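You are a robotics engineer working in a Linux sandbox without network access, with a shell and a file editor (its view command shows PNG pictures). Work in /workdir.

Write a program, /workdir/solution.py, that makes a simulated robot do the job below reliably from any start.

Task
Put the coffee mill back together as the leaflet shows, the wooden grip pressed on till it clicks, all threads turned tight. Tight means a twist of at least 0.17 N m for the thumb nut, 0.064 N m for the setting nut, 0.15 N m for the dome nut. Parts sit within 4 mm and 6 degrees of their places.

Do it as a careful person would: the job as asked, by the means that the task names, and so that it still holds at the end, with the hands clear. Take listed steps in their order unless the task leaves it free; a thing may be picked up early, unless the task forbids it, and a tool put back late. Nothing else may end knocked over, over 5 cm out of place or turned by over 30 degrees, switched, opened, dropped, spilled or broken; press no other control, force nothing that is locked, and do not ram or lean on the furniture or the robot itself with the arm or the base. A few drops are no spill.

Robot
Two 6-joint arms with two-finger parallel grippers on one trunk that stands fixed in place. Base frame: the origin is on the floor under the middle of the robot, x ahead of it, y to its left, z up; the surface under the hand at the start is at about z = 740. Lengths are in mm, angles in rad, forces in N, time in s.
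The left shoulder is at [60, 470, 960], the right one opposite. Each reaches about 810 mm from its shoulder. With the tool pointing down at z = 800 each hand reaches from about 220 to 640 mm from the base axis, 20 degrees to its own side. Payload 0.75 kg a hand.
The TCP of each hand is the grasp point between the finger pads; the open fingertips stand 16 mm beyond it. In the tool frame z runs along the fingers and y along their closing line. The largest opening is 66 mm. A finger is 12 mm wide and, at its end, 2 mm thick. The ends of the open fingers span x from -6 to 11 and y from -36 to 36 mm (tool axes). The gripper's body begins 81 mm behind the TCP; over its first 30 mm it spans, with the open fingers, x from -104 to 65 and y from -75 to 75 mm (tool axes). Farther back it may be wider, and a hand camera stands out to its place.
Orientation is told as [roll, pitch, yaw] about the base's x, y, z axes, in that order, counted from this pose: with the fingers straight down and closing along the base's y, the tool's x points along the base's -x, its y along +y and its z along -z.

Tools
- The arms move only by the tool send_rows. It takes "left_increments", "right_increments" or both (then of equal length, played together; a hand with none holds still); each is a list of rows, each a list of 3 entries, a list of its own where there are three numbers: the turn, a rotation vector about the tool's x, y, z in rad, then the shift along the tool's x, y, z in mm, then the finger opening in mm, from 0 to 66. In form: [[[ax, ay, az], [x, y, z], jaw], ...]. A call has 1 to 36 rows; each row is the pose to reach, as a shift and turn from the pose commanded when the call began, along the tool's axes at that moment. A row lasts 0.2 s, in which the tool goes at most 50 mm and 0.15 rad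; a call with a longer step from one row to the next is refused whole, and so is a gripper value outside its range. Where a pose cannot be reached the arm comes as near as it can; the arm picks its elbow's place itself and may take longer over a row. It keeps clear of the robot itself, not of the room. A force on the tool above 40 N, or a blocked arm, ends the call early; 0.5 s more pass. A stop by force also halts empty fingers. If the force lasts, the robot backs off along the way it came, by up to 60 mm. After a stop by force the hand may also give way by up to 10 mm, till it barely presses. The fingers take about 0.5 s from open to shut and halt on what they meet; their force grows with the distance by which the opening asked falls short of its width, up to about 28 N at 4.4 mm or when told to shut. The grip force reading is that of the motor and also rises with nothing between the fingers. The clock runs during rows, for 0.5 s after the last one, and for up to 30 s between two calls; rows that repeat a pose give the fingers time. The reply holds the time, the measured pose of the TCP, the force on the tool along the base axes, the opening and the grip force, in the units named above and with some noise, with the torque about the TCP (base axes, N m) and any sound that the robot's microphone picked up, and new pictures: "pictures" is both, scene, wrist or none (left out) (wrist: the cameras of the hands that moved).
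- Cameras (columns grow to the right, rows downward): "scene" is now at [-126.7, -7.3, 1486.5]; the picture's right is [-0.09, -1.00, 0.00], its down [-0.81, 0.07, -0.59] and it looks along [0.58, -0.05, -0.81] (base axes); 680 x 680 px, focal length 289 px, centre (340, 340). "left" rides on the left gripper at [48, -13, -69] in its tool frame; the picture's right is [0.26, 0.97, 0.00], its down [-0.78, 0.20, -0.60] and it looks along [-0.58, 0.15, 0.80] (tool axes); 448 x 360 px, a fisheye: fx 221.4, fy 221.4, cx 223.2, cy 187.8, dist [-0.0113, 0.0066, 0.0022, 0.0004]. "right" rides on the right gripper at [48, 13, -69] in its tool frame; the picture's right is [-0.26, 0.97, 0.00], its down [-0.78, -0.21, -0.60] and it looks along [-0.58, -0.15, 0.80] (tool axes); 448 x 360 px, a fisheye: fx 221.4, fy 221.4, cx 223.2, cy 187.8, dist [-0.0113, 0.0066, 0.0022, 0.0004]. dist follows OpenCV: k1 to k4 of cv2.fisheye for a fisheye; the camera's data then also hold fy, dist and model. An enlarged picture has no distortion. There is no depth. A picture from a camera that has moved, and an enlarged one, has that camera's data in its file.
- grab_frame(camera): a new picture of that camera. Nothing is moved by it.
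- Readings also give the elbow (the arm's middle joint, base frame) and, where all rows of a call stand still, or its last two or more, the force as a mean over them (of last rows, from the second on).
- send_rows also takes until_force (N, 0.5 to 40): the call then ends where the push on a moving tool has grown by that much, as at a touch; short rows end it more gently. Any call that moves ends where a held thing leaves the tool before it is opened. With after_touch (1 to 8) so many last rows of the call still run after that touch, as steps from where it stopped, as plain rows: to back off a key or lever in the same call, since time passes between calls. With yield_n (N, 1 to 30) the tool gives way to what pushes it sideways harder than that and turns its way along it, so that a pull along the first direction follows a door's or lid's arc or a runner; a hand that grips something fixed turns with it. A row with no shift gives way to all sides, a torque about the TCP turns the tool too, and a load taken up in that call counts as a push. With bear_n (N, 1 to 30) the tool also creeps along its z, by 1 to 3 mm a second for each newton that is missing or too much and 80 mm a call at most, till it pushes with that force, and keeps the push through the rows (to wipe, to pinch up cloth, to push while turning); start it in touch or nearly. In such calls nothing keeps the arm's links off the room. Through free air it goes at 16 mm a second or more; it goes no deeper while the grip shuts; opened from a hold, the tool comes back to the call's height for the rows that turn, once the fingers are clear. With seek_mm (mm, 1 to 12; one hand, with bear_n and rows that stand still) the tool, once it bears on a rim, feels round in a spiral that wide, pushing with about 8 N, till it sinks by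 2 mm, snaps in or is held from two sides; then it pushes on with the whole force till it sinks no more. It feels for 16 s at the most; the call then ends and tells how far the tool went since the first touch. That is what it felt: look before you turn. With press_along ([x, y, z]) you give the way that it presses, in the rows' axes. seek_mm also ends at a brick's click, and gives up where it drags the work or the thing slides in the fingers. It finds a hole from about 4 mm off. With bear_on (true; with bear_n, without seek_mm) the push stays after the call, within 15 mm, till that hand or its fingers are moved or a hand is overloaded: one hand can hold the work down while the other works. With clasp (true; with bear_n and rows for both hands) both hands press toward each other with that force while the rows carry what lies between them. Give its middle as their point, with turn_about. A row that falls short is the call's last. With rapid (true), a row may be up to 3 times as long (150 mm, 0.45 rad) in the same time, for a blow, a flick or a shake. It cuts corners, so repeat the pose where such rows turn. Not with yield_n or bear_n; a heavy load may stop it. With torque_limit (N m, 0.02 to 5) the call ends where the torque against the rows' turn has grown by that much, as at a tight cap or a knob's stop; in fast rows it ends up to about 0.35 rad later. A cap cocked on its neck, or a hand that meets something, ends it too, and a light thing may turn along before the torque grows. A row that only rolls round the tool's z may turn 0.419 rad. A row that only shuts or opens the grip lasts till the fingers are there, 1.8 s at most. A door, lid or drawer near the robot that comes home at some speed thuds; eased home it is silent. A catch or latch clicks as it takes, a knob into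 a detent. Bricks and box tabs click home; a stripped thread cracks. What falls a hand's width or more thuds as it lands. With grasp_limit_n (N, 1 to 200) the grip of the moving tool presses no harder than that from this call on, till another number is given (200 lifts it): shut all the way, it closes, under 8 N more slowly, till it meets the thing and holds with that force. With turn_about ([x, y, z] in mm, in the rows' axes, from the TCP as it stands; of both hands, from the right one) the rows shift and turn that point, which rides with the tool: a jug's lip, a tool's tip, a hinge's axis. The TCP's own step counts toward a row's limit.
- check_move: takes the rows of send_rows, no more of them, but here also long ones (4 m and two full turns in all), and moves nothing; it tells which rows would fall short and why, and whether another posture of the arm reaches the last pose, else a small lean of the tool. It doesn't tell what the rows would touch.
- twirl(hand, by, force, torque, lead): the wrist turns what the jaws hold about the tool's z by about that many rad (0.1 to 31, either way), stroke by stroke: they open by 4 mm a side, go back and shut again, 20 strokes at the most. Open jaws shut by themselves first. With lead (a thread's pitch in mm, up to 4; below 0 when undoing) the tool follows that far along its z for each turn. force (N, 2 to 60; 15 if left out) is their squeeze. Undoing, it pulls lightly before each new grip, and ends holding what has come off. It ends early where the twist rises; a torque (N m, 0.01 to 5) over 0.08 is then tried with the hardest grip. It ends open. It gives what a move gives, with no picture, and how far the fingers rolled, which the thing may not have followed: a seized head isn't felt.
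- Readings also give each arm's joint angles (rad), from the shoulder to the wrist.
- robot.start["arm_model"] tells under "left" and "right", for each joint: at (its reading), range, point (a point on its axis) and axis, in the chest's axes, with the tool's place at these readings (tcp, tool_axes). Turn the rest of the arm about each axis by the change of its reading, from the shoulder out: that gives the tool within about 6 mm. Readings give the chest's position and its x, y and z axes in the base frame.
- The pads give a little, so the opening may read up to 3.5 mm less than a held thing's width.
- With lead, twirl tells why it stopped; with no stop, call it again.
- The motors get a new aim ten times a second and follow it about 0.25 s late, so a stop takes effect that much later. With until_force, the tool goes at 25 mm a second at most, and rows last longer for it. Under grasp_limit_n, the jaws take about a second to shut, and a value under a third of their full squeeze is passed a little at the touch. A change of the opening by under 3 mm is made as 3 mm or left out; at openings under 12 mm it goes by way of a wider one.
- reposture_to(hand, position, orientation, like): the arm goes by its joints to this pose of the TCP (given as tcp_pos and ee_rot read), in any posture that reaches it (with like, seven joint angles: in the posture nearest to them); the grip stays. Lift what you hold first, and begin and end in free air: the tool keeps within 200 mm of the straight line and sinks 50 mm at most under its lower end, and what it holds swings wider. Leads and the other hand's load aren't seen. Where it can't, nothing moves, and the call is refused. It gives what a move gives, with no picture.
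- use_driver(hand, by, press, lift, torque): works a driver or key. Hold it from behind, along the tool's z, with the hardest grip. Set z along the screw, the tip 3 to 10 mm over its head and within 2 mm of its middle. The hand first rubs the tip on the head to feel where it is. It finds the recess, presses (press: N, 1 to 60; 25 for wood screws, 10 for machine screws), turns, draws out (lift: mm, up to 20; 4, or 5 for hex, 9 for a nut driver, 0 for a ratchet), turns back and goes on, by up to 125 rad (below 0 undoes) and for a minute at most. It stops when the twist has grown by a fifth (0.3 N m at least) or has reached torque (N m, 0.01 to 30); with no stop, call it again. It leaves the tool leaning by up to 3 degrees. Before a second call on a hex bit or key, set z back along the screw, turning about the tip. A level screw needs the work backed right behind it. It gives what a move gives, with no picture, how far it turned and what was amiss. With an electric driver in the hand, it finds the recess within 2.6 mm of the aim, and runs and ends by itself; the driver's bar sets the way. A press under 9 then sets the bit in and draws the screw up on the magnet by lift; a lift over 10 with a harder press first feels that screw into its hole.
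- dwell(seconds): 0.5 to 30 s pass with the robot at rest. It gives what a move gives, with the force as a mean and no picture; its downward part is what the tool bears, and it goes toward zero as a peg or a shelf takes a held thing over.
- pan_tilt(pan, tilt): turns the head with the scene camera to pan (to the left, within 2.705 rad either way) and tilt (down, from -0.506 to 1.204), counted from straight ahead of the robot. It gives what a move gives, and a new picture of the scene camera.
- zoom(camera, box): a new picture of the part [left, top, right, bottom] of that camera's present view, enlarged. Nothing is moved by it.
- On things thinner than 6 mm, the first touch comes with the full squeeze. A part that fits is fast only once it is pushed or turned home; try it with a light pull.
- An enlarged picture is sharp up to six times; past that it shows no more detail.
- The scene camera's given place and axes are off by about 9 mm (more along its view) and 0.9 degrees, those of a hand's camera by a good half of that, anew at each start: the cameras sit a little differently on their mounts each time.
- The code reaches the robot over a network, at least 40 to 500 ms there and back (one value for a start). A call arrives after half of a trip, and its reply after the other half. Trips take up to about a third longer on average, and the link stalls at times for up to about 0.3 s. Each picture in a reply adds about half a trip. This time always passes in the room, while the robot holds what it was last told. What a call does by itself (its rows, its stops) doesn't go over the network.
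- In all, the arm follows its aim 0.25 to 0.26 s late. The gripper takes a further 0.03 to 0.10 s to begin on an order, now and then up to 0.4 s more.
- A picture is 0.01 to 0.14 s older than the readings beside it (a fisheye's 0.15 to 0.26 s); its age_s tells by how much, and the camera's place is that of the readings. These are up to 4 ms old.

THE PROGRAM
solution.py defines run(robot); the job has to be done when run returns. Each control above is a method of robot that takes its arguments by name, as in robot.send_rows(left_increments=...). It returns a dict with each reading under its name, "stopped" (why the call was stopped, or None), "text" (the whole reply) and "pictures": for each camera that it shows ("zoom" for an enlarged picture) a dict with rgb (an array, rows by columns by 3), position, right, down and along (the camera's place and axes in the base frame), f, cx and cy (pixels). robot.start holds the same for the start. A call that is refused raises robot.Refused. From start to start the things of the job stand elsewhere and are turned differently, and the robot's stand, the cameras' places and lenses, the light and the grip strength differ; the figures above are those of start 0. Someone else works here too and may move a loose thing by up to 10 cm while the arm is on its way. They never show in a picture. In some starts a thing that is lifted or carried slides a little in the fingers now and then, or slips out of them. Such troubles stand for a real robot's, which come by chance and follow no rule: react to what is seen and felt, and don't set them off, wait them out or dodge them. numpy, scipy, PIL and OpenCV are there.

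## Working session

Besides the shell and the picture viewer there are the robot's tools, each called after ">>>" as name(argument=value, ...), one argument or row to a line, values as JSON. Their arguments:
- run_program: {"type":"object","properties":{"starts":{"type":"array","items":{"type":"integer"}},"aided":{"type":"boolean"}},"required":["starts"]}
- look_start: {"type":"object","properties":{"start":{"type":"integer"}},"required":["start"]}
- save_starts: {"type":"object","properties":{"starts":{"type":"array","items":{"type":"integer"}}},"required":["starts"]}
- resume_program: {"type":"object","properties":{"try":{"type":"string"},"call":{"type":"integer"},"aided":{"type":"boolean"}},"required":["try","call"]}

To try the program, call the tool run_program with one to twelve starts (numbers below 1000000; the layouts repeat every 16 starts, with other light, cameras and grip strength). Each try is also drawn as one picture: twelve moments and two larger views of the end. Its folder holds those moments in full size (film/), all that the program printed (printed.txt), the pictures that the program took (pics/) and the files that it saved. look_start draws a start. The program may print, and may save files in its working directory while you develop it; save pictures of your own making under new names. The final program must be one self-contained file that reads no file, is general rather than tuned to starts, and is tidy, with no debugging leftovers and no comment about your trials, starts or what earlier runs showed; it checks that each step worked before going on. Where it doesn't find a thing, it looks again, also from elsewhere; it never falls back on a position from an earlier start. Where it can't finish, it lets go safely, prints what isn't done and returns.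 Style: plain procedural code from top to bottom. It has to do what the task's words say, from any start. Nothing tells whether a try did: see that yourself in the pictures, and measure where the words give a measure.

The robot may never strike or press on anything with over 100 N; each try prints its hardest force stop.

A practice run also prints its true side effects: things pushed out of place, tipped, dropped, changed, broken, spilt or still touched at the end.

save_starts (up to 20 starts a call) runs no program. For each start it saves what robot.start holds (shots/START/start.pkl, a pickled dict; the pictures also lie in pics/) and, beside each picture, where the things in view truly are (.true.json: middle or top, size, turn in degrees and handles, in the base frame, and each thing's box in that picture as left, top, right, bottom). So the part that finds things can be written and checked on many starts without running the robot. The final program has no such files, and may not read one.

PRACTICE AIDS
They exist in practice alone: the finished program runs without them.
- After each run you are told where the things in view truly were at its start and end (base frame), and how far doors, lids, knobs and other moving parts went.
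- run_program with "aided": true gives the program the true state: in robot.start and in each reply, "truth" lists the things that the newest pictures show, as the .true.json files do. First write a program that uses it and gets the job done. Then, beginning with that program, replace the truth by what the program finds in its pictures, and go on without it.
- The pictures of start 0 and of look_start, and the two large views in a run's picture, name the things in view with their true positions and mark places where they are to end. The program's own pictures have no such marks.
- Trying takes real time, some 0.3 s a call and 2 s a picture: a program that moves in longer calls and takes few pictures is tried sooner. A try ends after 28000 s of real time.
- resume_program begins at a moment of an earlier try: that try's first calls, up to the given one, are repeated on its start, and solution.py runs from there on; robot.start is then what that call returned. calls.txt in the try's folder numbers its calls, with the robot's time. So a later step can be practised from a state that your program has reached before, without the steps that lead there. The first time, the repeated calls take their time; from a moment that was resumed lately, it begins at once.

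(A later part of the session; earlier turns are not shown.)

```bash
cd /workdir; cat src/2_vision.py
```

```text
# ---------------------------------------------------------------- edges in pictures

def piece(pose, shapes=(), spread=(0, 0, 0, 0, 0, 0)):
    """Something rigid for fit() to move: shapes is a list of (mesh, pose in the piece), spread is in mm and degrees."""
    return dict(pose=pose, guess=pose, shapes=list(shapes), spread=np.r_[spread[:3], np.radians(spread[3:])] + 1e-6,
                score=0.0, seen=0)


def camera_of(picture):
    axes = np.array([picture['right'], picture['down'], picture['along']]).T
    return frame(picture['position'], Rotation.from_matrix(axes).as_matrix())


def view_of(picture, rig, mount, screens=()):
    """A picture with its gradients. The camera sits at mount on the piece rig; screens on the rig block the sight."""
    smooth = cv2.GaussianBlur(picture['rgb'].astype(np.float32), (0, 0), .9)
    level = cv2.blur(cv2.blur(smooth, (21, 21)), (21, 21)) + 25
    return dict(rgb=picture['rgb'], f=picture['f'], centre=np.array([picture['cx'], picture['cy']]) - .5,
                dist=picture.get('dist'), size=np.array(picture['rgb'].shape[1::-1]), rig=rig, mount=mount,
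                screens=screens, dx=cv2.Sobel(smooth, cv2.CV_32F, 1, 0, scale=1 / 8) / level,
                dy=cv2.Sobel(smooth, cv2.CV_32F, 0, 1, scale=1 / 8) / level)


def eye(view):
    return view['rig']['pose'] @ view['mount']


def pixel(view, points):
    """Where points, given in the camera's frame, show in the picture."""
    if view['dist'] is None:
        return view['f'] * points[..., :2] / np.maximum(points[..., 2:], 1e-3) + view['centre']
    radius = np.hypot(points[..., 0], points[..., 1]) + 1e-9
    angle = np.arctan2(radius, points[..., 2])
    bent = angle * np.polyval([*view['dist'][::-1], 1], angle * angle)
    return view['f'] * (bent / radius)[..., None] * points[..., :2] + view['centre']


def in_picture(view, points):
    at = pixel(view, points)
    return (at > 4).all(-1) & (at < view['size'] - 5).all(-1) & (unit(points)[..., 2] > .5)


def outline(view, pieces, spacing=4, crop=True):
    """For each piece the points on its visible edges and the edges' directions there, in the camera's frame."""
    to_camera = inv(eye(view))
    fronts, points, ways, owners = [], [], [], []
    for number, thing in enumerate([*pieces, piece(view['rig']['pose'], view['screens'])]):
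        for shape, offset in thing['shapes']:
            pose = to_camera @ thing['pose'] @ offset
            corners, edges = apply(pose, shape['corners']), shape['edges']
            facing = ((shape['normals'] @ pose[:3, :3].T) * corners[shape['faces'][:, 0]]).sum(1) < 0
            fronts.append(corners[shape['faces'][facing]])
            if thing['spread'].max() < 1e-3:
                continue
            one, other = facing[edges[:, 2]], facing[edges[:, 3]]
            a, b = corners[edges[(one != other) | (shape['sharp'] & one), :2].T]
            lengths = norm(unit(a) - unit(b), axis=1) * view['f']
            ends = np.r_[0, np.cumsum(lengths)]
            along = np.arange(spacing / 2, ends[-1], spacing)
            i = np.searchsorted(ends, along) - 1
            points.append(a[i] + ((along - ends[i]) / lengths[i])[:, None] * (b - a)[i])
            ways.append(unit(b - a)[i])
            owners.append(np.full(len(i), number))
    points, ways, owners = np.vstack(points), np.vstack(ways), np.concatenate(owners)
    shown = in_picture(view, points) | (not crop)
    rays = unit(points)
    ahead = (points - .7 * rays).astype(np.float32)
    for triangles in fronts:
        triangles = triangles[np.abs(np.linalg.det(triangles)) > 1e-3]
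        if len(triangles):
            cone = unit(triangles.reshape(-1, 3))
            near = np.flatnonzero(shown & (rays @ cone.mean(0) >= (cone @ cone.mean(0)).min()))
            a, b, c = ahead[near] @ np.ascontiguousarray(inv(triangles).T, np.float32)
            shown[near[((a > 0) & (b > 0) & (c > 0) & (a + b + c > 1)).any(1)]] = False
    return [(points[shown & (owners == n)], ways[shown & (owners == n)]) for n in range(len(pieces))]


def edge_normals(view, points, ways):
    return unit(pixel(view, points + .01 * ways) - pixel(view, points))[:, ::-1] * [1, -1]


def nearby_edges(view, at, normals, reach):
    """Distances to the three strongest edges that cross each normal, and their weights."""
    steps = np.arange(-reach - 1, reach + 1.01, .5)
    tangents = normals[:, ::-1] * [1, -1]
    across = along = 0
    for aside in (-1.5, 0, 1.5):
        spots = ((at + aside * tangents)[:, None] + steps[:, None] * normals[:, None]).astype(np.float32)
        dx, dy = (cv2.remap(view[key], spots, None, cv2.INTER_CUBIC) / 3 for key in ('dx', 'dy'))
        across = across + dx * normals[:, None, :1] + dy * normals[:, None, 1:]
        along = along + dx * tangents[:, None, :1] + dy * tangents[:, None, 1:]
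    across, along = norm(across, axis=2), norm(along, axis=2)[:, 1:-1]
    before, here, after = across[:, :-2], across[:, 1:-1], across[:, 2:]
    weights = ((here > before) & (here >= after)) * here ** 2 / (here ** 2 + .04 ** 2 + 4 * along ** 2)
    distances = steps[1:-1] + .25 * (before - after) / np.minimum(before - 2 * here + after, -1e-9)
    best = np.argsort(-weights, axis=1)[:, :3]
    weights = np.take_along_axis(weights, best, 1)
    return np.take_along_axis(distances, best, 1) * (weights > .12), weights * (weights > .12)


def fit(views, pieces, reaches=(5, 3, 2)):
    """Moves the pieces and the cameras' rigs till the edges lie on those in the pictures, and scores each piece."""
    movers = list({id(thing): thing for thing in [*pieces, *(view['rig'] for view in views)]}.values())
    columns = {id(thing): np.arange(6 * i, 6 * i + 6) for i, thing in enumerate(movers)}
    stiffness = np.concatenate([thing['spread'] for thing in movers]) ** -2.0
    for reach in reaches:
        blocks = []
        for view in views:
            camera, shown = eye(view), view.get('shows', pieces)
            for thing, (points, ways) in zip(shown, outline(view, shown)):
                if len(points):
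                    at, normals, world = pixel(view, points), edge_normals(view, points, ways), apply(camera, points)
                    slope = np.stack([((pixel(view, points + .01 * axis) - at) * normals).sum(1) / .01
                                      for axis in camera[:3, :3]], 1)
                    slopes = np.hstack([slope, np.cross(world - thing['pose'][:3, 3], slope),
                                        -slope, -np.cross(world - view['rig']['pose'][:3, 3], slope)])
                    where = np.tile(np.r_[columns[id(thing)], columns[id(view['rig'])]], (len(points), 1))
                    found = nearby_edges(view, at, normals, reach * max(1, (view['f'] / 400) ** .5))
                    blocks.append((slopes, where, *found))
        if not blocks:
            return
        slopes, where, distances, weights = map(np.vstack, zip(*blocks))
        jacobian = sparse.csr_matrix((slopes.ravel(), where.ravel(), 12 * np.arange(len(slopes) + 1)),
                                     (len(slopes), len(stiffness)))
        strayed = np.concatenate([change_to(thing['pose'], thing['guess']) for thing in movers])
        step = np.zeros(len(stiffness))
        for blur in np.geomspace(max(reach / 2, .7), max(reach / 6, .5), 6):
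            belief = weights * np.exp(-.5 * ((distances - (jacobian @ step)[:, None]) / blur) ** 2)
            belief *= .25 / blur ** 2 / (belief.sum(1, keepdims=True) + .15)
            normal = (jacobian.T @ jacobian.multiply(belief.sum(1)[:, None])).toarray() + np.diag(stiffness)
            step = np.linalg.solve(normal, jacobian.T @ (belief * distances).sum(1) - stiffness * strayed)
        met = ((np.abs(distances - (jacobian @ step)[:, None]) < 1) & (weights > 0)).any(1)
        for thing in movers:
            own = (where[:, ::6] == columns[id(thing)][0]).any(1)
            thing['pose'] = nudged(thing['pose'], step[columns[id(thing)]])
            thing['seen'], thing['score'] = own.sum(), met[own].sum() / (own.sum() + 5)


def edge_maps(view, blur):
    """How much each pixel looks like an edge of each of eight directions, compared with its surroundings."""
    if view.get('blur') != blur:
        xx, xy, yy = ((view[a] * view[b]).sum(2) for a, b in (('dx', 'dx'), ('dx', 'dy'), ('dy', 'dy')))
        maps = []
        for angle in np.arange(8) * np.pi / 8:
            c, s = float(np.cos(angle)), float(np.sin(angle))
            share = np.square((xx * c * c + 2 * xy * c * s + yy * s * s) / (xx + yy + 1e-9))
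            fine = cv2.GaussianBlur(share * share * (xx + yy) / (xx + yy + .04 ** 2), (0, 0), blur)
            maps.append(np.pad((fine - cv2.blur(fine, (21, 21)))[1:-1, 1:-1], 1))
        view['maps'], view['blur'] = np.stack(maps), blur
    return view['maps']


def agreement(view, points, ways, shifts, turns=None, blur=1.5):
    """How well the edges match the picture after each shift (and turn); the poorer ones are given up early."""
    scores, alive = np.zeros(len(shifts)), np.arange(len(shifts))
    if len(points) < 8:
        return scores
    order = np.resize(np.random.default_rng(0).permutation(len(points)), 300)
    normals = edge_normals(view, points, ways)
    direction = np.round(np.arctan2(normals[:, 1], normals[:, 0]) * 8 / np.pi).astype(int) % 8
    for some in np.split(order, [16, 70]):
        moved = points[some] if turns is None else points[some] @ turns[alive]
        at = np.clip(pixel(view, moved + shifts[alive, None]) + .5, 0, view['size'] - 1).astype(int)
        scores[alive] += edge_maps(view, blur)[direction[some], at[..., 1], at[..., 0]].sum(1) / len(order)
        alive = alive[np.argsort(-scores[alive])[:len(alive) // 10 + 30]]
    return scores


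def slide(view, thing, others, shifts, turns=((0, 0, 0),)):
    """Gives the piece the best of the shifts and turns (degrees), as a start for fit()."""
    start, tries = thing['pose'], []
    for angles in np.radians(turns):
        thing['pose'] = nudged(start, np.r_[0, 0, 0, angles])
        scores = agreement(view, *outline(view, [thing, *others], 8)[0], shifts @ eye(view)[:3, :3], blur=2.2)
        tries.append((scores.max(), np.r_[shifts[scores.argmax()], angles]))
    score, change = max(tries, key=lambda entry: entry[0])
    thing['pose'] = nudged(start, change) if score > 0 else start


def swivel(view, pieces):
    """Turns the view's rig about the camera till the pieces roughly match the picture."""
    points, ways = map(np.vstack, zip(*outline(view, pieces, 5)))
    turns = Rotation.from_rotvec(np.radians(grid(span(10, .7), span(10, .7), span(7, 1.75)))).as_matrix()
    best = turns[agreement(view, points, ways, np.zeros((len(turns), 3)), turns).argmax()]
    view['rig']['pose'] = eye(view) @ frame(axes=best) @ inv(view['mount'])


def silhouette(view, pieces):
    mask = np.zeros(view['rgb'].shape[:2], np.uint8)
    for thing in pieces:
        for shape, offset in thing['shapes']:
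            corners = apply(inv(eye(view)) @ thing['pose'] @ offset, shape['corners'])
            if corners[:, 2].min() > 10:
                for triangle in np.round(pixel(view, corners)).astype(np.int32)[shape['faces']]:
                    cv2.fillConvexPoly(mask, triangle, 1)
    return mask


def tints(view):
    """Each pixel's colour beside the picture's usual one, which is the table's: logs of red/green and blue/green."""
    if 'tints' not in view:
        colour = np.log(cv2.blur(view['rgb'], (3, 3)) + np.float32(8))
        colour = colour[..., ::2] - colour[..., 1:2]
        view['tints'] = colour - np.median(colour[::8, ::8], (0, 1))
    return view['tints']
```

```bash
cd /workdir; cat src/3_find.py src/4_arm.py
```

```text
# ---------------------------------------------------------------- finding the parts

THINGS = {}  # name: pose; a name's first word is its kind
TINTS = {'case': (.2, -.19), 'board': (.13, -.02), 'tray': (.06, -.24), 'hopper': (.87, .11), 'ring': (-.21, .29),
         'bridge': (-.25, .33), 'crank': (-.25, .33), 'spindle': (-.04, .02), 'setting': (-.23, .31),
         'thumb': (-.02, -.53), 'dome': (-.17, .21), 'grip': (.04, -.24), 'spacer': (-.17, .12), 'collar': (0, -.55)}
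SYMMETRY = {'case': 1, 'tray': 1, 'crank': 1, 'board': 2, 'bridge': 2}  # all other parts are round
FLATS = {'thumb': 12, 'setting': 10, 'dome': 8}


def kind_of(name):
    return name.split()[0]


def surface_dots(kind, spacing=4):
    shape = SHAPES[kind]
    dots = [shape['corners']]
    for a, b, c in shape['corners'][shape['faces']]:
        count = int(1.5 * norm([a - b, b - c, c - a], axis=1).max() / spacing) + 1
        i, j = np.tril_indices(count + 1)
        dots.append(a + np.outer(i, b - a) / count + np.outer(j, c - b) / count)
    dots = np.vstack(dots)
    if kind == 'board':
        dots = dots[norm(dots[:, :2], axis=1) > 20]
    return dots[np.unique(np.round(dots / spacing), axis=0, return_index=True)[1]]


DOTS = {kind: surface_dots(kind) for kind in SHAPES}


def dots_of(name, pose=None):
    return apply(THINGS[name] if pose is None else pose, DOTS[kind_of(name)])


def part(name, spread=(0, 0, 0, 0, 0, 0), pose=None):
    return piece(THINGS[name] if pose is None else pose, [(SHAPES[kind_of(name)], np.eye(4))], spread)


def bystanders(place, *apart_from):
    """The known things near a place, as pieces that only block the sight."""
    return [part(name) for name, pose in THINGS.items()
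            if name not in apart_from and norm(pose[:2, 3] - place[:2]) < 190]


def standing(name, height=TABLE, yaw=0, reach=180):
    """Upright poses of a part over the origin, in all directions that look different."""
    kind = kind_of(name)
    yaws = span(min(reach, 180 / SYMMETRY[kind]), 4) if kind in SYMMETRY else [0]
    return [flat(0, 0, height, yaw + more) for more in yaws]


def likely_places(view, name, places, lift):
    """The places where the part's middle would show in the picture, in its colour and not on a known thing."""
    kind = kind_of(name)
    middles = apply(inv(eye(view)), places + lift)
    places, middles = places[in_picture(view, middles)], middles[in_picture(view, middles)]
    if not len(places):
        return places
    alike = silhouette(view, [part(other) for other in THINGS if other != name]) == 0
    if kind != 'spindle':  # it mirrors the table
        alike &= norm(tints(view) - np.float32(TINTS[kind]), axis=2) < .6 * norm(TINTS[kind])
    width = int(np.ptp(DOTS[kind][:, 0]) * view['f'] / np.median(middles[:, 2])) + 1
    at = pixel(view, middles).astype(int)
    return places[cv2.blur(alike.astype(np.float32), (width, width))[at[:, 1], at[:, 0]] > .12]


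def search(views, name, stances, around=(465, -80), reach=(260, 480)):
    """Looks for a part in any of the stances all over an area. Gives a score from 0 to 1 and the best pose."""
    kind = kind_of(name)
    step = 3 if np.ptp(DOTS[kind][:, 0]) > 60 else 2
    area = grid(around[0] + span(reach[0], step), around[1] + span(reach[1], step), [0])
    hits = []
    for view in views:
        places = likely_places(view, name, area, [0, 0, dots_of(name, stances[0])[:, 2].mean()])
        for stance in stances if len(places) else ():
            stance = frame(dots_of(name, stance).mean(0) * [-1, -1, 0]) @ stance
            middle = np.median(places, 0)
            trial = part(name, (1, 1, 0, 0, 0, 0), frame(middle) @ stance)
            scores = agreement(view, *outline(view, [trial], 3, False)[0], (places - middle) @ eye(view)[:3, :3])
            for _ in range(3):
                best = scores.argmax()
                hits.append((scores[best], frame(places[best]) @ stance, view))
                scores[norm(places - places[best], axis=1) < 6] = -1
    results = [(0, None)]
    for _, pose, view in sorted(hits, key=lambda hit: -hit[0])[:5]:
        trial = part(name, (3, 3, 0, 0, 0, 4), pose)
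        fit([view], [trial, *bystanders(pose[:3, 3], name)], (3, 2))
        inside = tints(view)[cv2.erode(silhouette(view, [trial]), None) > 0]
        taken = any(norm(pose[:2, 3] - trial['pose'][:2, 3]) < 12 for other, pose in THINGS.items()
                    if other != name and kind_of(other) != 'rest')
        if len(inside) and not taken:
            results.append((trial['score'] - max(0, norm(np.median(inside, 0) - TINTS[kind]) - .1), trial['pose']))
    return max(results, key=lambda result: result[0])


# ---------------------------------------------------------------- the arms

SHOULDERS = {'left': np.array([60., 470, 960]), 'right': np.array([60., -470, 960])}
UPPER_ARM, FOREARM, HAND = 305.85, 300.0, 199.7
LOWEST, HIGHEST = np.array([-3, -1.2, .4, -2.2, .35, -2.6]), np.array([3, 1.41, 2.7, 2.2, 2.1, 2.6])
GIVE = np.array([5, 5, 5, 30, 30, 30]) / 1000  # rad for each N m
DOWN = np.diag([-1., 1, -1])
ROBOT = {}  # the link to the robot and its latest readings
ARMS = {hand: dict(errors=np.zeros(9),  # of the six joint readings and of the shoulder's place
                   mount=np.eye(4),  # how the hand's camera is off its given place
                   command=None,  # the joint angles last commanded
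                   goal=None,  # the joint angles that they were to bring about
                   way=np.zeros(6),  # the direction in which each joint last went, against its friction
                   bias=np.zeros(6),  # what else each joint trails by, as under a load
                   jaw=66.0, held=None, grip=None, width=0.0) for hand in SHOULDERS}


class Mishap(Exception):
    """A step didn't go as planned."""


def call(control, **arguments):
    try:
        reply = getattr(ROBOT['link'], control)(**arguments)
    except ROBOT['link'].Refused as refusal:
        raise Mishap(f'{control} was refused: {refusal}') from None
    if 'left_tcp_pos' in reply:
        ROBOT['now'] = reply
    return reply


def reading(hand, what):
    return ROBOT['now'][f'{hand}_{what}']


def aim(place, yaw, tilt=0):
    """The tool's pose with the fingers tilted from straight down toward the direction yaw (degrees)."""
    return frame(place, turn([0, 0, np.radians(yaw)]) @ turn([0, -np.radians(tilt), 0]) @ DOWN)


def chain(hand, angles):
    """A point on each joint's axis, the axes, and the tool's pose."""
    axes, axis_list = np.eye(3), []
    for angle, about in zip(angles, (2, 1, 1, 2, 1, 2)):
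        axis_list.append(axes[:, about])
        axes = axes @ turn(np.eye(3)[about] * angle)
    shoulder = SHOULDERS[hand]
    elbow = shoulder + UPPER_ARM * turn(axis_list[1] * angles[1])[:, 2]
    wrist = elbow + FOREARM * axis_list[3]
    points = np.array([shoulder, shoulder, elbow, wrist, wrist, wrist])
    return points, np.array(axis_list), frame(wrist + HAND * axes[:, 2], axes)


def forward(hand, angles):
    return chain(hand, angles)[2]


def inverse(hand, pose):
    wrist = pose[:3, 3] - HAND * pose[:3, 2] - SHOULDERS[hand]
    elbow = np.arccos(min(1, (wrist @ wrist - UPPER_ARM ** 2 - FOREARM ** 2) / (2 * UPPER_ARM * FOREARM)))
    swing = np.arctan2(wrist[1], wrist[0])
    lean = np.arccos(wrist[2] / norm(wrist)) - np.arctan2(FOREARM * np.sin(elbow), UPPER_ARM + FOREARM * np.cos(elbow))
    rest = (turn([0, 0, swing]) @ turn([0, lean + elbow, 0])).T @ pose[:3, :3]
    return np.array([swing, lean, elbow, np.arctan2(rest[1, 2], rest[0, 2]), np.arccos(np.clip(rest[2, 2], -1, 1)),
                     np.arctan2(rest[2, 1], -rest[2, 0])])


def true_pose(hand, angles, errors=None):
    errors = ARMS[hand]['errors'] if errors is None else errors
    return frame(errors[6:]) @ forward(hand, angles + errors[:6])


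def angles_for(hand, pose):
    errors = ARMS[hand]['errors']
    return inverse(hand, frame(-errors[6:]) @ pose) - errors[:6]


def read_pose(hand):
    return frame(reading(hand, 'tcp_pos'), Rotation.from_euler('xyz', reading(hand, 'ee_rot')).as_matrix() @ DOWN)


def joints(hand):
    return inverse(hand, read_pose(hand))


def tool(hand):
    return true_pose(hand, joints(hand))


def lag(hand, angles):
    """How far the soft joints trail their command: by friction, by the links' weight and by the load."""
    points, axes, pose = chain(hand, angles)
    weight = np.zeros(6)
    for mass, middle, borne_by in ((.8, points[1:3].mean(0), 2), (.9, points[2:4].mean(0), 3),
                                   (.9, apply(pose, [-12, 0, -115]), 6)):
        weight[:borne_by] += (axes * np.cross(middle - points, [0, 0, -.00981 * mass])).sum(1)[:borne_by]
    friction = ARMS[hand]['way'] * [4, 3 + 1.25 * abs(weight[1]), 8, 2.6, 2.1, 5]
    return (friction - weight * [0, 2.45, 2.75, 10, 6, 0]) / 1000 + ARMS[hand]['bias']


def learn_lag(hand):
    """Takes what the arm now trails by as what it will trail by on its further way."""
    arm = ARMS[hand]
    arm['goal'] = joints(hand)
    arm['bias'] += arm['command'] - arm['goal'] - lag(hand, arm['goal'])


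def anchor(hand):
    """Commands the present pose outright, so that the rows that follow start from a known command."""
    arm = ARMS[hand]
    arm.update(goal=joints(hand), way=np.zeros(6), bias=np.zeros(6))
    command = arm['goal'] + lag(hand, arm['goal'])
    pose = forward(hand, command)
    call('reposture_to', hand=hand, position=pose[:3, 3].tolist(), like=reading(hand, 'joint angles'),
         orientation=Rotation.from_matrix(pose[:3, :3] @ DOWN).as_euler('xyz').tolist())
    arm['command'] = command


def send(hand, commands, **options):
    """Sends one row for each set of joint angles. Tells whether the torque limit among the options ended the call."""
    arm = ARMS[hand]
    for first in range(0, len(commands), 36):
        start = inv(forward(hand, arm['command']))
        steps = [change_to(start @ forward(hand, angles), np.eye(4)) for angles in commands[first:first + 36]]
        rows = [[step[3:].tolist(), step[:3].tolist(), float(arm['jaw'])] for step in steps]
        stopped = call('send_rows', **{f'{hand}_increments': rows}, **options)['stopped']
        arm['command'] = commands[first:first + 36][-1]
        if stopped:
            arm.update(command=joints(hand), goal=joints(hand), way=np.zeros(6))
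            if 'torque' not in stopped:
                raise Mishap(stopped)
            return True
    if arm['held'] and reading(hand, 'width') < .4 * arm['width'] - .5:
        raise Mishap(f'the {arm["held"]} left the fingers')
    return False


def follow(hand, path, settle=True):
    """Leads the joints through a list of angles. To settle, the command ends where friction keeps them still."""
    arm, commands = ARMS[hand], []
    for angles in path:
        arm['way'] = np.clip(arm['way'] + (angles - arm['goal']) / .002, -1, 1)
        arm['goal'] = angles
        commands.append(angles + lag(hand, angles))
    if settle:
        arm['way'] = np.zeros(6)
        commands += [commands[-1], arm['goal'] + lag(hand, arm['goal'])]
    send(hand, commands)


def path_between(hand, start, end, speed, straight):
    """Joint angles, row by row, that ease from start to end at no more than speed mm a row."""
    first = forward(hand, start)
    change = change_to(forward(hand, end), first)

    def on_the_way(share):
        return inverse(hand, nudged(first, share * change)) if straight else start + share * (end - start)

    poses = [forward(hand, on_the_way(share)) for share in np.linspace(0, 1, 9)]
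    steps = np.array([change_to(b, a) for a, b in zip(poses, poses[1:])])
    rows = max(norm(steps[:, :3], axis=1).max() / speed, norm(steps[:, 3:], axis=1).max() / min(.12, speed / 170),
               np.abs(end - start).max() / 8 / .16)
    count = int(np.ceil(4 * np.pi * rows + .01))
    return [on_the_way((1 - np.cos(np.pi * (i + 1) / count)) / 2) for i in range(count)]


def move(hand, pose, speed=8, settle=True):
    follow(hand, path_between(hand, ARMS[hand]['goal'], angles_for(hand, pose), speed, True), settle)


def move_exactly(hand, pose, speed=8):
    move(hand, pose, speed)
    if np.abs(pose[:3, 3] - tool(hand)[:3, 3]).max() > 1.5:
        learn_lag(hand)
        move(hand, pose, 5)


def shift(hand, by, rows=1):
    """Shifts the command as it stands; against something solid that makes about 0.6 N for each mm."""
    start = forward(hand, ARMS[hand]['command'])
    send(hand, [inverse(hand, frame(np.multiply(by, (i + 1) / rows)) @ start) for i in range(rows)])
    ARMS[hand]['goal'] = joints(hand)


def roll(hand, angle, rate=.4, **options):
    """Turns the wrist, clockwise as seen from behind the tool."""
    count = int(abs(angle) / rate) + 1
    start = ARMS[hand]['command']
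    stopped = send(hand, [start + np.eye(6)[5] * angle * (i + 1) / count for i in range(count)], **options)
    ARMS[hand]['goal'] = joints(hand)
    return stopped


def set_jaw(hand, opening):
    ARMS[hand]['jaw'] = min(66, opening)
    send(hand, [ARMS[hand]['command']] * 2)
    return reading(hand, 'width')


def press(hand, force):
    """Bears straight down on what the tool touches, by straining the soft joints as that force does."""
    arm = ARMS[hand]
    points, axes, pose = chain(hand, joints(hand))
    give = GIVE * (axes * np.cross(pose[:3, 3] - points, [0, 0, -force / 1000])).sum(1)
    arm.update(goal=joints(hand), way=np.zeros(6), bias=np.zeros(6))
    send(hand, np.linspace(arm['command'], arm['goal'] + lag(hand, arm['goal']) + give, 4)[1:])


def glide(hand, pose, depth, point, step=1.2, force=4.0):
    """Sinks in small steps till the tool is depth below the pose, keeping a point of the tool on its line.

    Gives False where something bears the tool with the force before it gets there.
    """
    outward = turn([0, 0, joints(hand)[0]])
    free, least = [], np.inf
    for count in range(90):
        out, aside, above = (apply(tool(hand), point) - apply(pose, point)) @ outward
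        if above < -depth:
            return True
        least = min(least, above + step * count)
        late = above + step * count - least
        if late < 2 and len(free) < 8:
            free.append(reading(hand, 'force')[2])
        if late > 1.5 * force + 10 or late > force + 2.5 and reading(hand, 'force')[2] > np.median(free) + force:
            break
        least += .1
        wound = 500 * (ARMS[hand]['command'][0] - joints(hand)[0])
        shift(hand, outward @ [np.clip(-.3 * out, -.2, .2) * step, -.6 * aside - 3 * np.clip(aside / .6, -1, 1) - wound,
                               -step])
    return False
```

```bash
cd /workdir; cat src/5_plan.py src/6_look.py
```

```text
# ---------------------------------------------------------------- grips and ways

FINGER_BULK = [(16, -6, 11, 0, 2), (-27, -19, 24, 0, 23), (-50, -28, 32, 5, 31), (-80, -28, 32, 6, 33)]
FINGER_PLANES = [np.unique(ConvexHull(corners).equations.round(4), axis=0) for corners in finger_slices(FINGER_BULK)]
BODY_BULK = [np.vstack([grid((-21, 21), (-75, 75), (-104, -80)), grid((-33, 33), (-25, 25), (-104, -80))]),
             grid((30, 65), (-29, 29), (-92, -65)), grid((-116, -20), (-24, 24), (-148, -96)),
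             grid((-32, 32), (-32, 32), (-230, -100))]
BODY_PLANES = [np.unique(ConvexHull(corners).equations.round(4), axis=0) for corners in BODY_BULK]
# The robot's own base plate, and a wall behind the parts that keeps the hands off the leaflet.
BOUNDS = np.vstack([grid((120, 150, 180), span(400, 8), (810, 830)),
                    [(730 + .15 * up, y, TABLE + up) for y in range(-560, -50, 12) for up in range(0, 360, 12)]])
WORK = {'spot': None, 'reserved': []}  # where the mill is put together, and the room kept for it till it is there


def opening_for(width):
    return min(66, max(width, 16) + 14)


def all_round(count, first=0):
    return first + np.arange(count) * 360 / count


def grips_of(kind):
    """The ways to hold a part: the tool's pose in the part's frame, the width held and how much worse the grip is."""
    if kind == 'hopper':  # by its sloping wall
        wall = frame([0, -37.5, 24], turn([np.radians(27), 0, 0]))
        return [(flat(yaw=around) @ wall @ aim([0, 0, 0], yaw, tilt) @ frame([-2, 0, -8]), 3, abs(tilt))
                for around in all_round(24) for yaw in (0, 180) for tilt in (0, -20, 20)]
    spots = {  # x, y, height of the fingertips, directions of the tool, width
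        'case': [(-52.9, y, z, (90, -90), 8) for y in (-12, 0, 12) for z in (66, 71)]
        + [(x, -49.7, z, (0,), 14.3) for x in (-12, 0) for z in (66, 71)],
        'board': [(x, 0, 1.5, (90, -90), 41.6) for x in (-41.2, 41.2)]
        + [(0, y, 1.5, (0, 180), 41.6) for y in (-41.2, 41.2)],
        'tray': [(-26, 0, 14, (0, 180), 56.8)],
        'ring': [(0, 0, 17, all_round(24), 52)],
        'spindle': [(0, 0, 82, all_round(24), 8)],
        'bridge': [(0, 0, -3, (90, -90), 18)],
        'thumb': [(0, 0, 2.5, all_round(12, 15), 24.1)],
        'spacer': [(0, 0, 2.5, all_round(24), 16)],
        'setting': [(0, 0, 2, all_round(10), 32.3)],
        'crank': [(0, -30, -3, (90, -90), 10.8)],
        'collar': [(0, 0, 2, all_round(24), 18)],
        'dome': [(0, 0, 2, all_round(8, 22.5), 23.3)],
        'grip': [(0, 0, 17, all_round(24), 28)]}[kind]
    grips = []
    for x, y, low, yaws, width in spots:
        for tilt in (0, 12, 24, 35, 43, 50, 56, -12, -24, -35, -43, -50):
            height = low + 5 * np.cos(np.radians(tilt)) + 8.5 * abs(np.sin(np.radians(tilt)))
            grips += [(aim([x, y, height], yaw, tilt) @ frame([-3 * np.sign(tilt), 0, -11]), width,
                       max(tilt, -1.3 * tilt) + min(abs(x), abs(y))) for yaw in yaws]
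    return grips


GRIPS = {kind: grips_of(kind) for kind in TINTS}


def obstacles(*apart_from):
    return np.vstack([BOUNDS, *WORK['reserved'], *(dots_of(name) for name in THINGS if name not in apart_from)])


def gaps(pose, opening, dots):
    """How far the dots stay from the gripper's body and from its fingers."""
    dots = apply(inv(pose), dots)
    dots = dots[(np.abs(dots - [-25, 0, -105]) < [115, 100, 145]).all(1)]
    beside = np.c_[dots[:, 0], np.abs(dots[:, 1]) - opening / 2, dots[:, 2]]
    return [min((planes[:, :3] @ near.T + planes[:, 3:]).max(0).min(initial=25) for planes in bulk)
            for near, bulk in ((dots, BODY_PLANES), (beside, FINGER_PLANES))]


def strain(hand, pose, rise=0):
    """How awkward a pose is for the arm; infinite where it can't reach it, or rise from it."""
    angles = np.array([angles_for(hand, pose), angles_for(hand, raised(pose, rise))])
    if (angles < LOWEST).any() or (angles > HIGHEST).any():
        return np.inf
    _, shoulder, elbow, forearm, _, wrist = angles[0]
    return 1000 * max(0, shoulder - 1.34) + 60 * max(0, .75 - elbow) + 10 * abs(forearm) + 3 * abs(wrist)


def grip_costs(name, pose, hand, taking):
    """For each of a part's grips, how awkward it is with the part at this pose."""
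    dots, own = obstacles(name), dots_of(name, pose)
    dots = dots[norm(dots[:, :2] - pose[:2, 3], axis=1) < 230]
    costs = []
    for grip, width, _ in GRIPS[kind_of(name)]:
        cost, opening = strain(hand, pose @ grip, 70), opening_for(width) - (0 if taking else 6)
        if cost < np.inf:
            body, fingers = np.min([gaps(raised(pose @ grip, up), opening, dots) for up in (0, 30)], 0)
            own_body, own_fingers = gaps(pose @ grip, opening_for(width), own)
            room = min(body, fingers + 2, 2 * own_body, apply(pose @ grip, np.vstack(BODY_BULK))[:, 2].min() - TABLE)
            cost = cost + 200 / room + 60 * (own_fingers < .8) if room > 1.5 and own_fingers > -.5 else np.inf
        costs.append(cost)
    return np.array(costs)


def plan_carry(name, start, goal, tilts=(-90, 90), hands=tuple(ARMS)):
    """The best way to take a part from start to goal: its cost, the hand, the grip, the width and the end pose."""
    kind = kind_of(name)
    grips = np.array([grip for grip, _, _ in GRIPS[kind]])
    leans = -np.degrees(np.arcsin((goal @ grips)[:, 2, 0]))
    worse = np.where((leans > tilts[0] - 3) & (leans < tilts[1] + 3), [grip[2] for grip in GRIPS[kind]], np.inf)
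    same = cKDTree(grips.reshape(len(grips), -1))
    plans = []
    for hand in hands:
        taking = grip_costs(name, start, hand, True) + worse
        if taking.min() < np.inf:
            leaving = grip_costs(name, goal, hand, False)
            for yaw in all_round({**SYMMETRY, **FLATS}.get(kind, 24)):
                costs = taking + leaving[same.query((flat(yaw=yaw) @ grips).reshape(len(grips), -1))[1]]
                plans.append((costs.min(), hand, *GRIPS[kind][costs.argmin()][:2], goal @ flat(yaw=yaw)))
    return min((plan for plan in plans if plan[0] < np.inf), key=lambda plan: plan[0], default=None)


def lifted(hand, angles, height):
    """The joint angles with the tool brought up to a height, and drawn in where the arm is too short for that."""
    pose = true_pose(hand, angles)
    if pose[2, 3] > height - 5:
        return angles
    for inward in range(0, 120, 10):
        angles = angles_for(hand, frame([*unit(SHOULDERS[hand][:2] - pose[:2, 3]) * inward, height - pose[2, 3]]) @ pose)
        if angles[2] > .55:
            break
    return np.clip(angles, LOWEST - .2, HIGHEST + [0, 0, 0, .2, 0, .2])


def room_along(hand, corners, dots):
    """The least room that the hand and its load have on a way, apart from near its ends."""
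    arm = ARMS[hand]
    poses = [true_pose(hand, angles) for a, b in zip(corners, corners[1:])
             for angles in np.linspace(a, b, 2 + int(np.abs(b - a) @ [22, 22, 14, 7, 7, 3]))]
    tree, room = cKDTree(dots), 25
    for pose in poses:
        here = min(gaps(pose, arm['width'] if arm['held'] else arm['jaw'], dots))
        if arm['held']:
            load = dots_of(arm['held'], pose @ inv(arm['grip']))
            load = load[::len(load) // 400 + 1]
            here = min(here, tree.query(load, distance_upper_bound=25)[0].min(), load[:, 2].min() - TABLE)
        from_end = min(norm(change_to(pose, end) * [1, 1, 1, 60, 60, 60]) for end in (poses[0], poses[-1]))
        room = min(room, here + max(0, 20 - from_end / 4))
    return room


def travel(hand, pose, speed=36):
    """Goes to a pose by the lowest way that clears everything."""
    arm = ARMS[hand]
    if arm['held'] != 'case':
        arm['bias'] = np.zeros(6)
    start, end, dots, ways = arm['goal'], angles_for(hand, pose), obstacles(arm['held'])[::3], []
    for height in np.arange(min(pose[2, 3], tool(hand)[2, 3], 1000), 1070, 30):
        corners = [start, lifted(hand, start, height), lifted(hand, end, height), end]
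        ways.append((room_along(hand, corners, dots), corners))
        if ways[-1][0] > 19:
            break
    corners = max(ways, key=lambda way: way[0])[1]
    follow(hand, [angles for a, b in zip(corners, corners[1:]) if a is not b
                  for angles in path_between(hand, a, b, speed, False)])


def park(*hands):
    for hand in hands:
        pose = aim([340, 390 * np.sign(SHOULDERS[hand][1]), 1020], 0)
        if norm(tool(hand)[:3, 3] - pose[:3, 3]) > 30:
            travel(hand, pose)


def other(hand):
    return 'left' if hand == 'right' else 'right'


# ---------------------------------------------------------------- looking

SCENE = {}  # the scene camera: its given pose, its rig and its whole view
BUILT = ['case']  # the parts that are on the mill
ON_RESTS = 'board', 'bridge', 'crank'
SEATS = {'case': flat(), 'board': flat(z=85), 'tray': flat(-12.5, 0, 9.7), 'ring': flat(z=73), 'spindle': flat(z=70),
         'hopper': flat(z=93), 'bridge': flat(z=125), 'thumb': flat(0, -50, 131), 'thumb 2': flat(0, 50, 131),
         'spacer': flat(z=131), 'setting': flat(z=143.7), 'crank': flat(z=153.7, yaw=-45), 'collar': flat(z=167.6),
         'dome': flat(z=175.5), 'grip': flat(-56.7, -56.7, 159)}
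PLAY = {kind: (aside, aside, up, lean, lean, yaw) for kind, (aside, up, lean, yaw) in {  # in mm and degrees
    'case': (.3, .1, .02, .2), 'board': (.6, .1, .1, .6), 'tray': (8, .2, .2, 1), 'ring': (.8, .15, .2, 0),
    'spindle': (1, .2, 1, 0), 'hopper': (1.2, .2, .3, 0), 'bridge': (.6, .3, .4, .6), 'thumb': (.4, 4, .3, 8),
    'spacer': (1, .3, 1, 0), 'setting': (1, 4, 1, 8), 'crank': (1.2, .7, 5, 4), 'collar': (1.5, 1, 4, 0),
    'dome': (1.5, 4, 1.5, 8), 'grip': (5, 6, 5, 0)}.items()}


def scene_view(left, top, right, bottom):
    picture = call('zoom', camera='scene', box=[float(left), float(top), float(right), float(bottom)])['pictures']['zoom']
    return view_of(picture, SCENE['rig'], inv(SCENE['given']) @ camera_of(picture))


def table_views(down=0):
    """Three enlarged pictures that cover the work area, with the hands out of the way."""
    park(*ARMS)
    f, (cx, cy) = SCENE['view']['f'], SCENE['view']['centre']
    return [scene_view(cx + f * (side - .26), cy + f * (down - .26), cx + f * (side + .26), cy + f * (down + .26))
            for side in (-.36, 0, .36)]


def hand_view(hand, place=None, radius=0):
    """A picture of the hand's camera: whole, or enlarged round a ball at a place."""
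    arm = ARMS[hand]
    if place is None:
        picture = call('grab_frame', camera=hand)['pictures'][hand]
    else:
        lens = arm['lens']
        middle = apply(inv(tool(hand) @ arm['mount'] @ lens['mount']), place)
        half = np.clip(lens['f'] * np.arctan(radius / norm(middle)), 55, 130)
        at = np.clip(pixel(lens, middle), half + 1, lens['size'] - half - 1)
        picture = call('zoom', camera=hand, box=np.r_[at - half, at + half].tolist())['pictures']['zoom']
    screens = [(FINGERS[side], flat(y=side * reading(hand, 'width') / 2)) for side in FINGERS]
    if arm['held']:
        screens.append((SHAPES[kind_of(arm['held'])], inv(arm['grip'])))
    return view_of(picture, piece(tool(hand)), arm['mount'] @ inv(read_pose(hand)) @ camera_of(picture), screens)


def loose_spread(name, aside, up):
    return aside, aside, up, 0, 0, 6 * (kind_of(name) in SYMMETRY or kind_of(name) in FLATS)


def find_all():
    """Finds every part from the scene camera and gives the pictures."""
    picture = call('pan_tilt', pan=-.06, tilt=.87)['pictures']['scene']
    SCENE.update(given=camera_of(picture), rig=piece(camera_of(picture)))
    SCENE['view'] = view_of(picture, SCENE['rig'], np.eye(4))
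    views = table_views()
    for good, reach in ((.5, 48), (.5, 180), (.4, 180)):
        for name in [*TINTS, 'thumb 2']:
            for height in (10, 0) if name in ON_RESTS else (0,):
                if name not in THINGS:
                    score, pose = search(views, name, standing(name, TABLE + height, reach=reach))
                    if score > good:
                        THINGS[name] = pose
        if len(THINGS) > 3:
            adjust(views, (4, 3, 2))
        if len(THINGS) == len(SEATS):
            THINGS['rest'] = THINGS['board'] @ flat(z=-10)
            THINGS['rest 2'] = THINGS['bridge'] @ flat(-27, 0, -10)
            return views
        views = table_views(.08 if good == .5 and reach == 48 else -.04)
    raise Mishap('not found: ' + ', '.join(name for name in SEATS if name not in THINGS))


def adjust(views, reaches):
    """Fits all parts and all cameras' rigs together."""
    pieces = {name: part(name, loose_spread(name, 30, 1 if name in ON_RESTS else .1)) for name in THINGS if name in SEATS}
    rig = SCENE['rig']
    rig.update(piece(SCENE['given'], spread=(7, 7, 7, .6, .6, .6)), pose=rig['pose'])
    fit(views, list(pieces.values()), reaches)
    rig.update(piece(rig['pose']))
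    for rest, name in (('rest', 'board'), ('rest 2', 'bridge')):
        if rest in THINGS:
            THINGS[rest] = pieces[name]['pose'] @ inv(THINGS[name]) @ THINGS[rest]
    THINGS.update({name: thing['pose'] for name, thing in pieces.items()})


def find_mount(hand):
    """Finds how the hand's camera sits, from where it sees the fingertips."""
    arm = ARMS[hand]
    arm['lens'] = hand_view(hand)
    rig = piece(arm['lens']['mount'], spread=(5, 5, 5, .5, .5, .5))
    views, pieces = [], []
    for opening in (14, 40, 66):
        half = set_jaw(hand, opening) / 2
        call('dwell', seconds=.5)
        view = hand_view(hand, apply(tool(hand), [0, 0, -6]), 42)
        pieces.append(piece(np.eye(4), [(FINGERTIPS[side], flat(y=side * half)) for side in FINGERTIPS],
                            (.02, .02, .02, 0, 0, 0)))
        views.append(dict(view, rig=rig, mount=inv(rig['pose']) @ view['mount'], screens=(), shows=pieces[-1:]))
    shifts = grid(span(16, 1), span(16, 1), span(22, 1.4))
    scores = sum(agreement(view, *outline(view, [tips], 8)[0], shifts @ eye(view)[:3, :3])
                 for view, tips in zip(views, pieces))
    rig['pose'] = frame(-shifts[scores.argmax()]) @ rig['pose']
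    fit(views, pieces, (6, 4, 3, 2))
    if rig['score'] < .4:
        raise Mishap(f'the {hand} camera does not show the fingers where they should be')
    arm['mount'] = rig['pose'] @ inv(rig['guess'])


def solve_errors(hand, views):
    """Sets the arm's errors so that its joint readings give the poses that its camera saw."""
    usual = np.r_[np.radians([1, 1, 1.3, 2.5, 1.7, 2.5]), 8, 8, 2]

    def misses(scaled):
        return np.concatenate([scaled] + [change_to(view['rig']['pose'], true_pose(hand, view['joints'], scaled * usual))
                                          * [1.4, 1.4, 1.4, 300, 300, 300] for view in views])

    ARMS[hand]['errors'] = least_squares(misses, ARMS[hand]['errors'] / usual, loss='soft_l1', f_scale=2).x * usual


def place_view(hand, view):
    """Finds where the hand was from the parts that its picture shows, and tells whether that worked."""
    view['rig'] = piece(true_pose(hand, view['joints']), spread=(15, 15, 15, 4, 4, 4))
    pieces = [part(name, (.7, .7, 0, 0, 0, .3)) for name in SEATS]
    swivel(view, pieces)
    fit([view], pieces, (8, 6, 4, 3, 2))
    return view['rig']['score'] > .62 and view['rig']['seen'] > 120


def calibrate(scene_views):
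    """Looks at the parts from several poses of each hand, to find how far its joint readings are off."""
    shots = {}
    for hand in ARMS:
        side, views, good = np.sign(SHOULDERS[hand][1]), [], []
        for x, y, z, yaw, tilt in ((470, 140, 1000, 20, 0), (600, 190, 960, -20, 24), (570, 40, 960, 50, 30),
                                   (440, 270, 930, -10, 0), (400, 60, 930, -50, 0), (300, 10, 950, 10, -8)):
            travel(hand, aim([x, side * y, z], -side * yaw, tilt))
            if not views:
                find_mount(hand)
            views.append(dict(hand_view(hand), joints=joints(hand)))
            if place_view(hand, views[-1]):
                good.append(views[-1])
                solve_errors(hand, good)
        good += [view for view in views if view['rig']['score'] <= .62 and place_view(hand, view)]
        if len(good) < 3:
            raise Mishap(f'the {hand} camera does not show the parts where they should be')
        shots[hand] = good
        park(hand)
    for view in shots['left'] + shots['right']:
        view['rig']['spread'] *= 5
    adjust(scene_views + shots['left'] + shots['right'], (3, 2, 2))
    for hand in ARMS:
        solve_errors(hand, shots[hand])
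    drift = np.mean([arm['errors'][6:] for arm in ARMS.values()], 0) * [1, 1, 0]
    for arm in ARMS.values():
        arm['errors'][6:] -= drift
    THINGS.update({name: frame(-drift) @ pose for name, pose in THINGS.items()})
    SCENE['rig'].update(piece(frame(-drift) @ SCENE['rig']['pose']))



def close_view(hand, dots):
    middle = (dots.min(0) + dots.max(0)) / 2
    return hand_view(hand, middle, norm(dots - middle, axis=1).max() + 14)


def locate(hand, name):
    """Finds a loose part in a close picture from the hand, and tells whether it is about where it was."""
    kind, view = kind_of(name), close_view(hand, dots_of(name))
    thing, others = part(name, loose_spread(name, 3, 2)), bystanders(THINGS[name][:3, 3], name)
    yaws = span(180 / FLATS[kind], 6) if kind in FLATS else span(3 * (kind in SYMMETRY), 1.5)
    slide(view, thing, others, grid(span(12, .6), span(12, .6), [0]), grid([0], [0], yaws))
    fit([view], [thing, *others])
    if thing['score'] > .5:
        THINGS[name] = thing['pose']
    return thing['score'] > .5


def find_again(name):
    """Looks for a loose part from the scene camera: first near where it was, then all over."""
    heights = (TABLE, TABLE + 10) if name in ON_RESTS else (TABLE,)
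    stances = [stance for height in heights for stance in standing(name, height)]
    for down in (0, .1, -.06):
        views = table_views(down)
        for area in ((THINGS[name][:2, 3], (150, 150)), ()):
            score, pose = search(views, name, stances, *area)
            if score > .55:
                THINGS[name] = pose
                return
    raise Mishap(f'the {name} is nowhere to be seen')


def locate_load(hand):
    """Finds how the held part sits in the fingers."""
    arm, pinch = ARMS[hand], frame([3, 0, 9])
    view = close_view(hand, dots_of(arm['held'], tool(hand) @ inv(arm['grip'])))
    view.update(rig=piece(np.eye(4)), screens=view['screens'][:2])
    load = piece(pinch, [(SHAPES[kind_of(arm['held'])], inv(arm['grip'] @ pinch))], (2, .3, 1, 1, 3, 2))
    slide(view, load, [], grid(span(7, .5), span(1, .5), span(6, 1)), grid([0], span(6, 3), [0]))
    load['guess'] = frame(load['pose'][:3, 3] * [1, 0, 1])
    fit([view], [load])
    if load['score'] < .4:
        raise Mishap(f'the {arm["held"]} does not sit in the fingers as it should')
    arm['grip'] = arm['grip'] @ pinch @ inv(load['pose'])


def seat_of(name, yaw=None):
    """The pose in which a part belongs on the mill; a round part may have another yaw."""
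    seat = THINGS['case'] @ SEATS[name]
    return seat if yaw is None else seat @ flat(yaw=yaw - yaw_of(seat))


def locate_mill(view, loose=None, shifts=None):
    """Fits the mill to a picture, as a whole and then part by part, and gives the parts' pieces.

    One loose part may be named that can be off by any of the shifts.
    """
    within = {name: inv(THINGS['case']) @ THINGS[name] for name in BUILT}
    mill = piece(flat(*THINGS['case'][:2, 3], TABLE, yaw_of(THINGS['case'])),
                 [(SHAPES[kind_of(name)], pose) for name, pose in within.items() if name != loose], (4, 4, 2, .3, .3, 2))
    hiding = [part(loose)] if loose else []
    slide(view, mill, hiding, grid(span(10, .7), span(10, .7), (-2, 0, 2)), grid([0], [0], span(3, 1.5)))
    fit([view], [mill, *hiding], (5, 3))
    if mill['score'] < .35:
        raise Mishap('the mill is not where it was')
    pieces = {name: part(name, PLAY[kind_of(name)], mill['pose'] @ pose) for name, pose in within.items()}
    THINGS['case'] = mill['pose']
    for name, thing in pieces.items():
        thing['guess'] = seat_of(name, yaw_of(thing['pose']))
    if loose:
        slide(view, pieces[loose], [piece(mill['pose'], mill['shapes'])], shifts)
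    fit([view], list(pieces.values()))
    THINGS.update({name: thing['pose'] for name, thing in pieces.items()})
    return pieces
```

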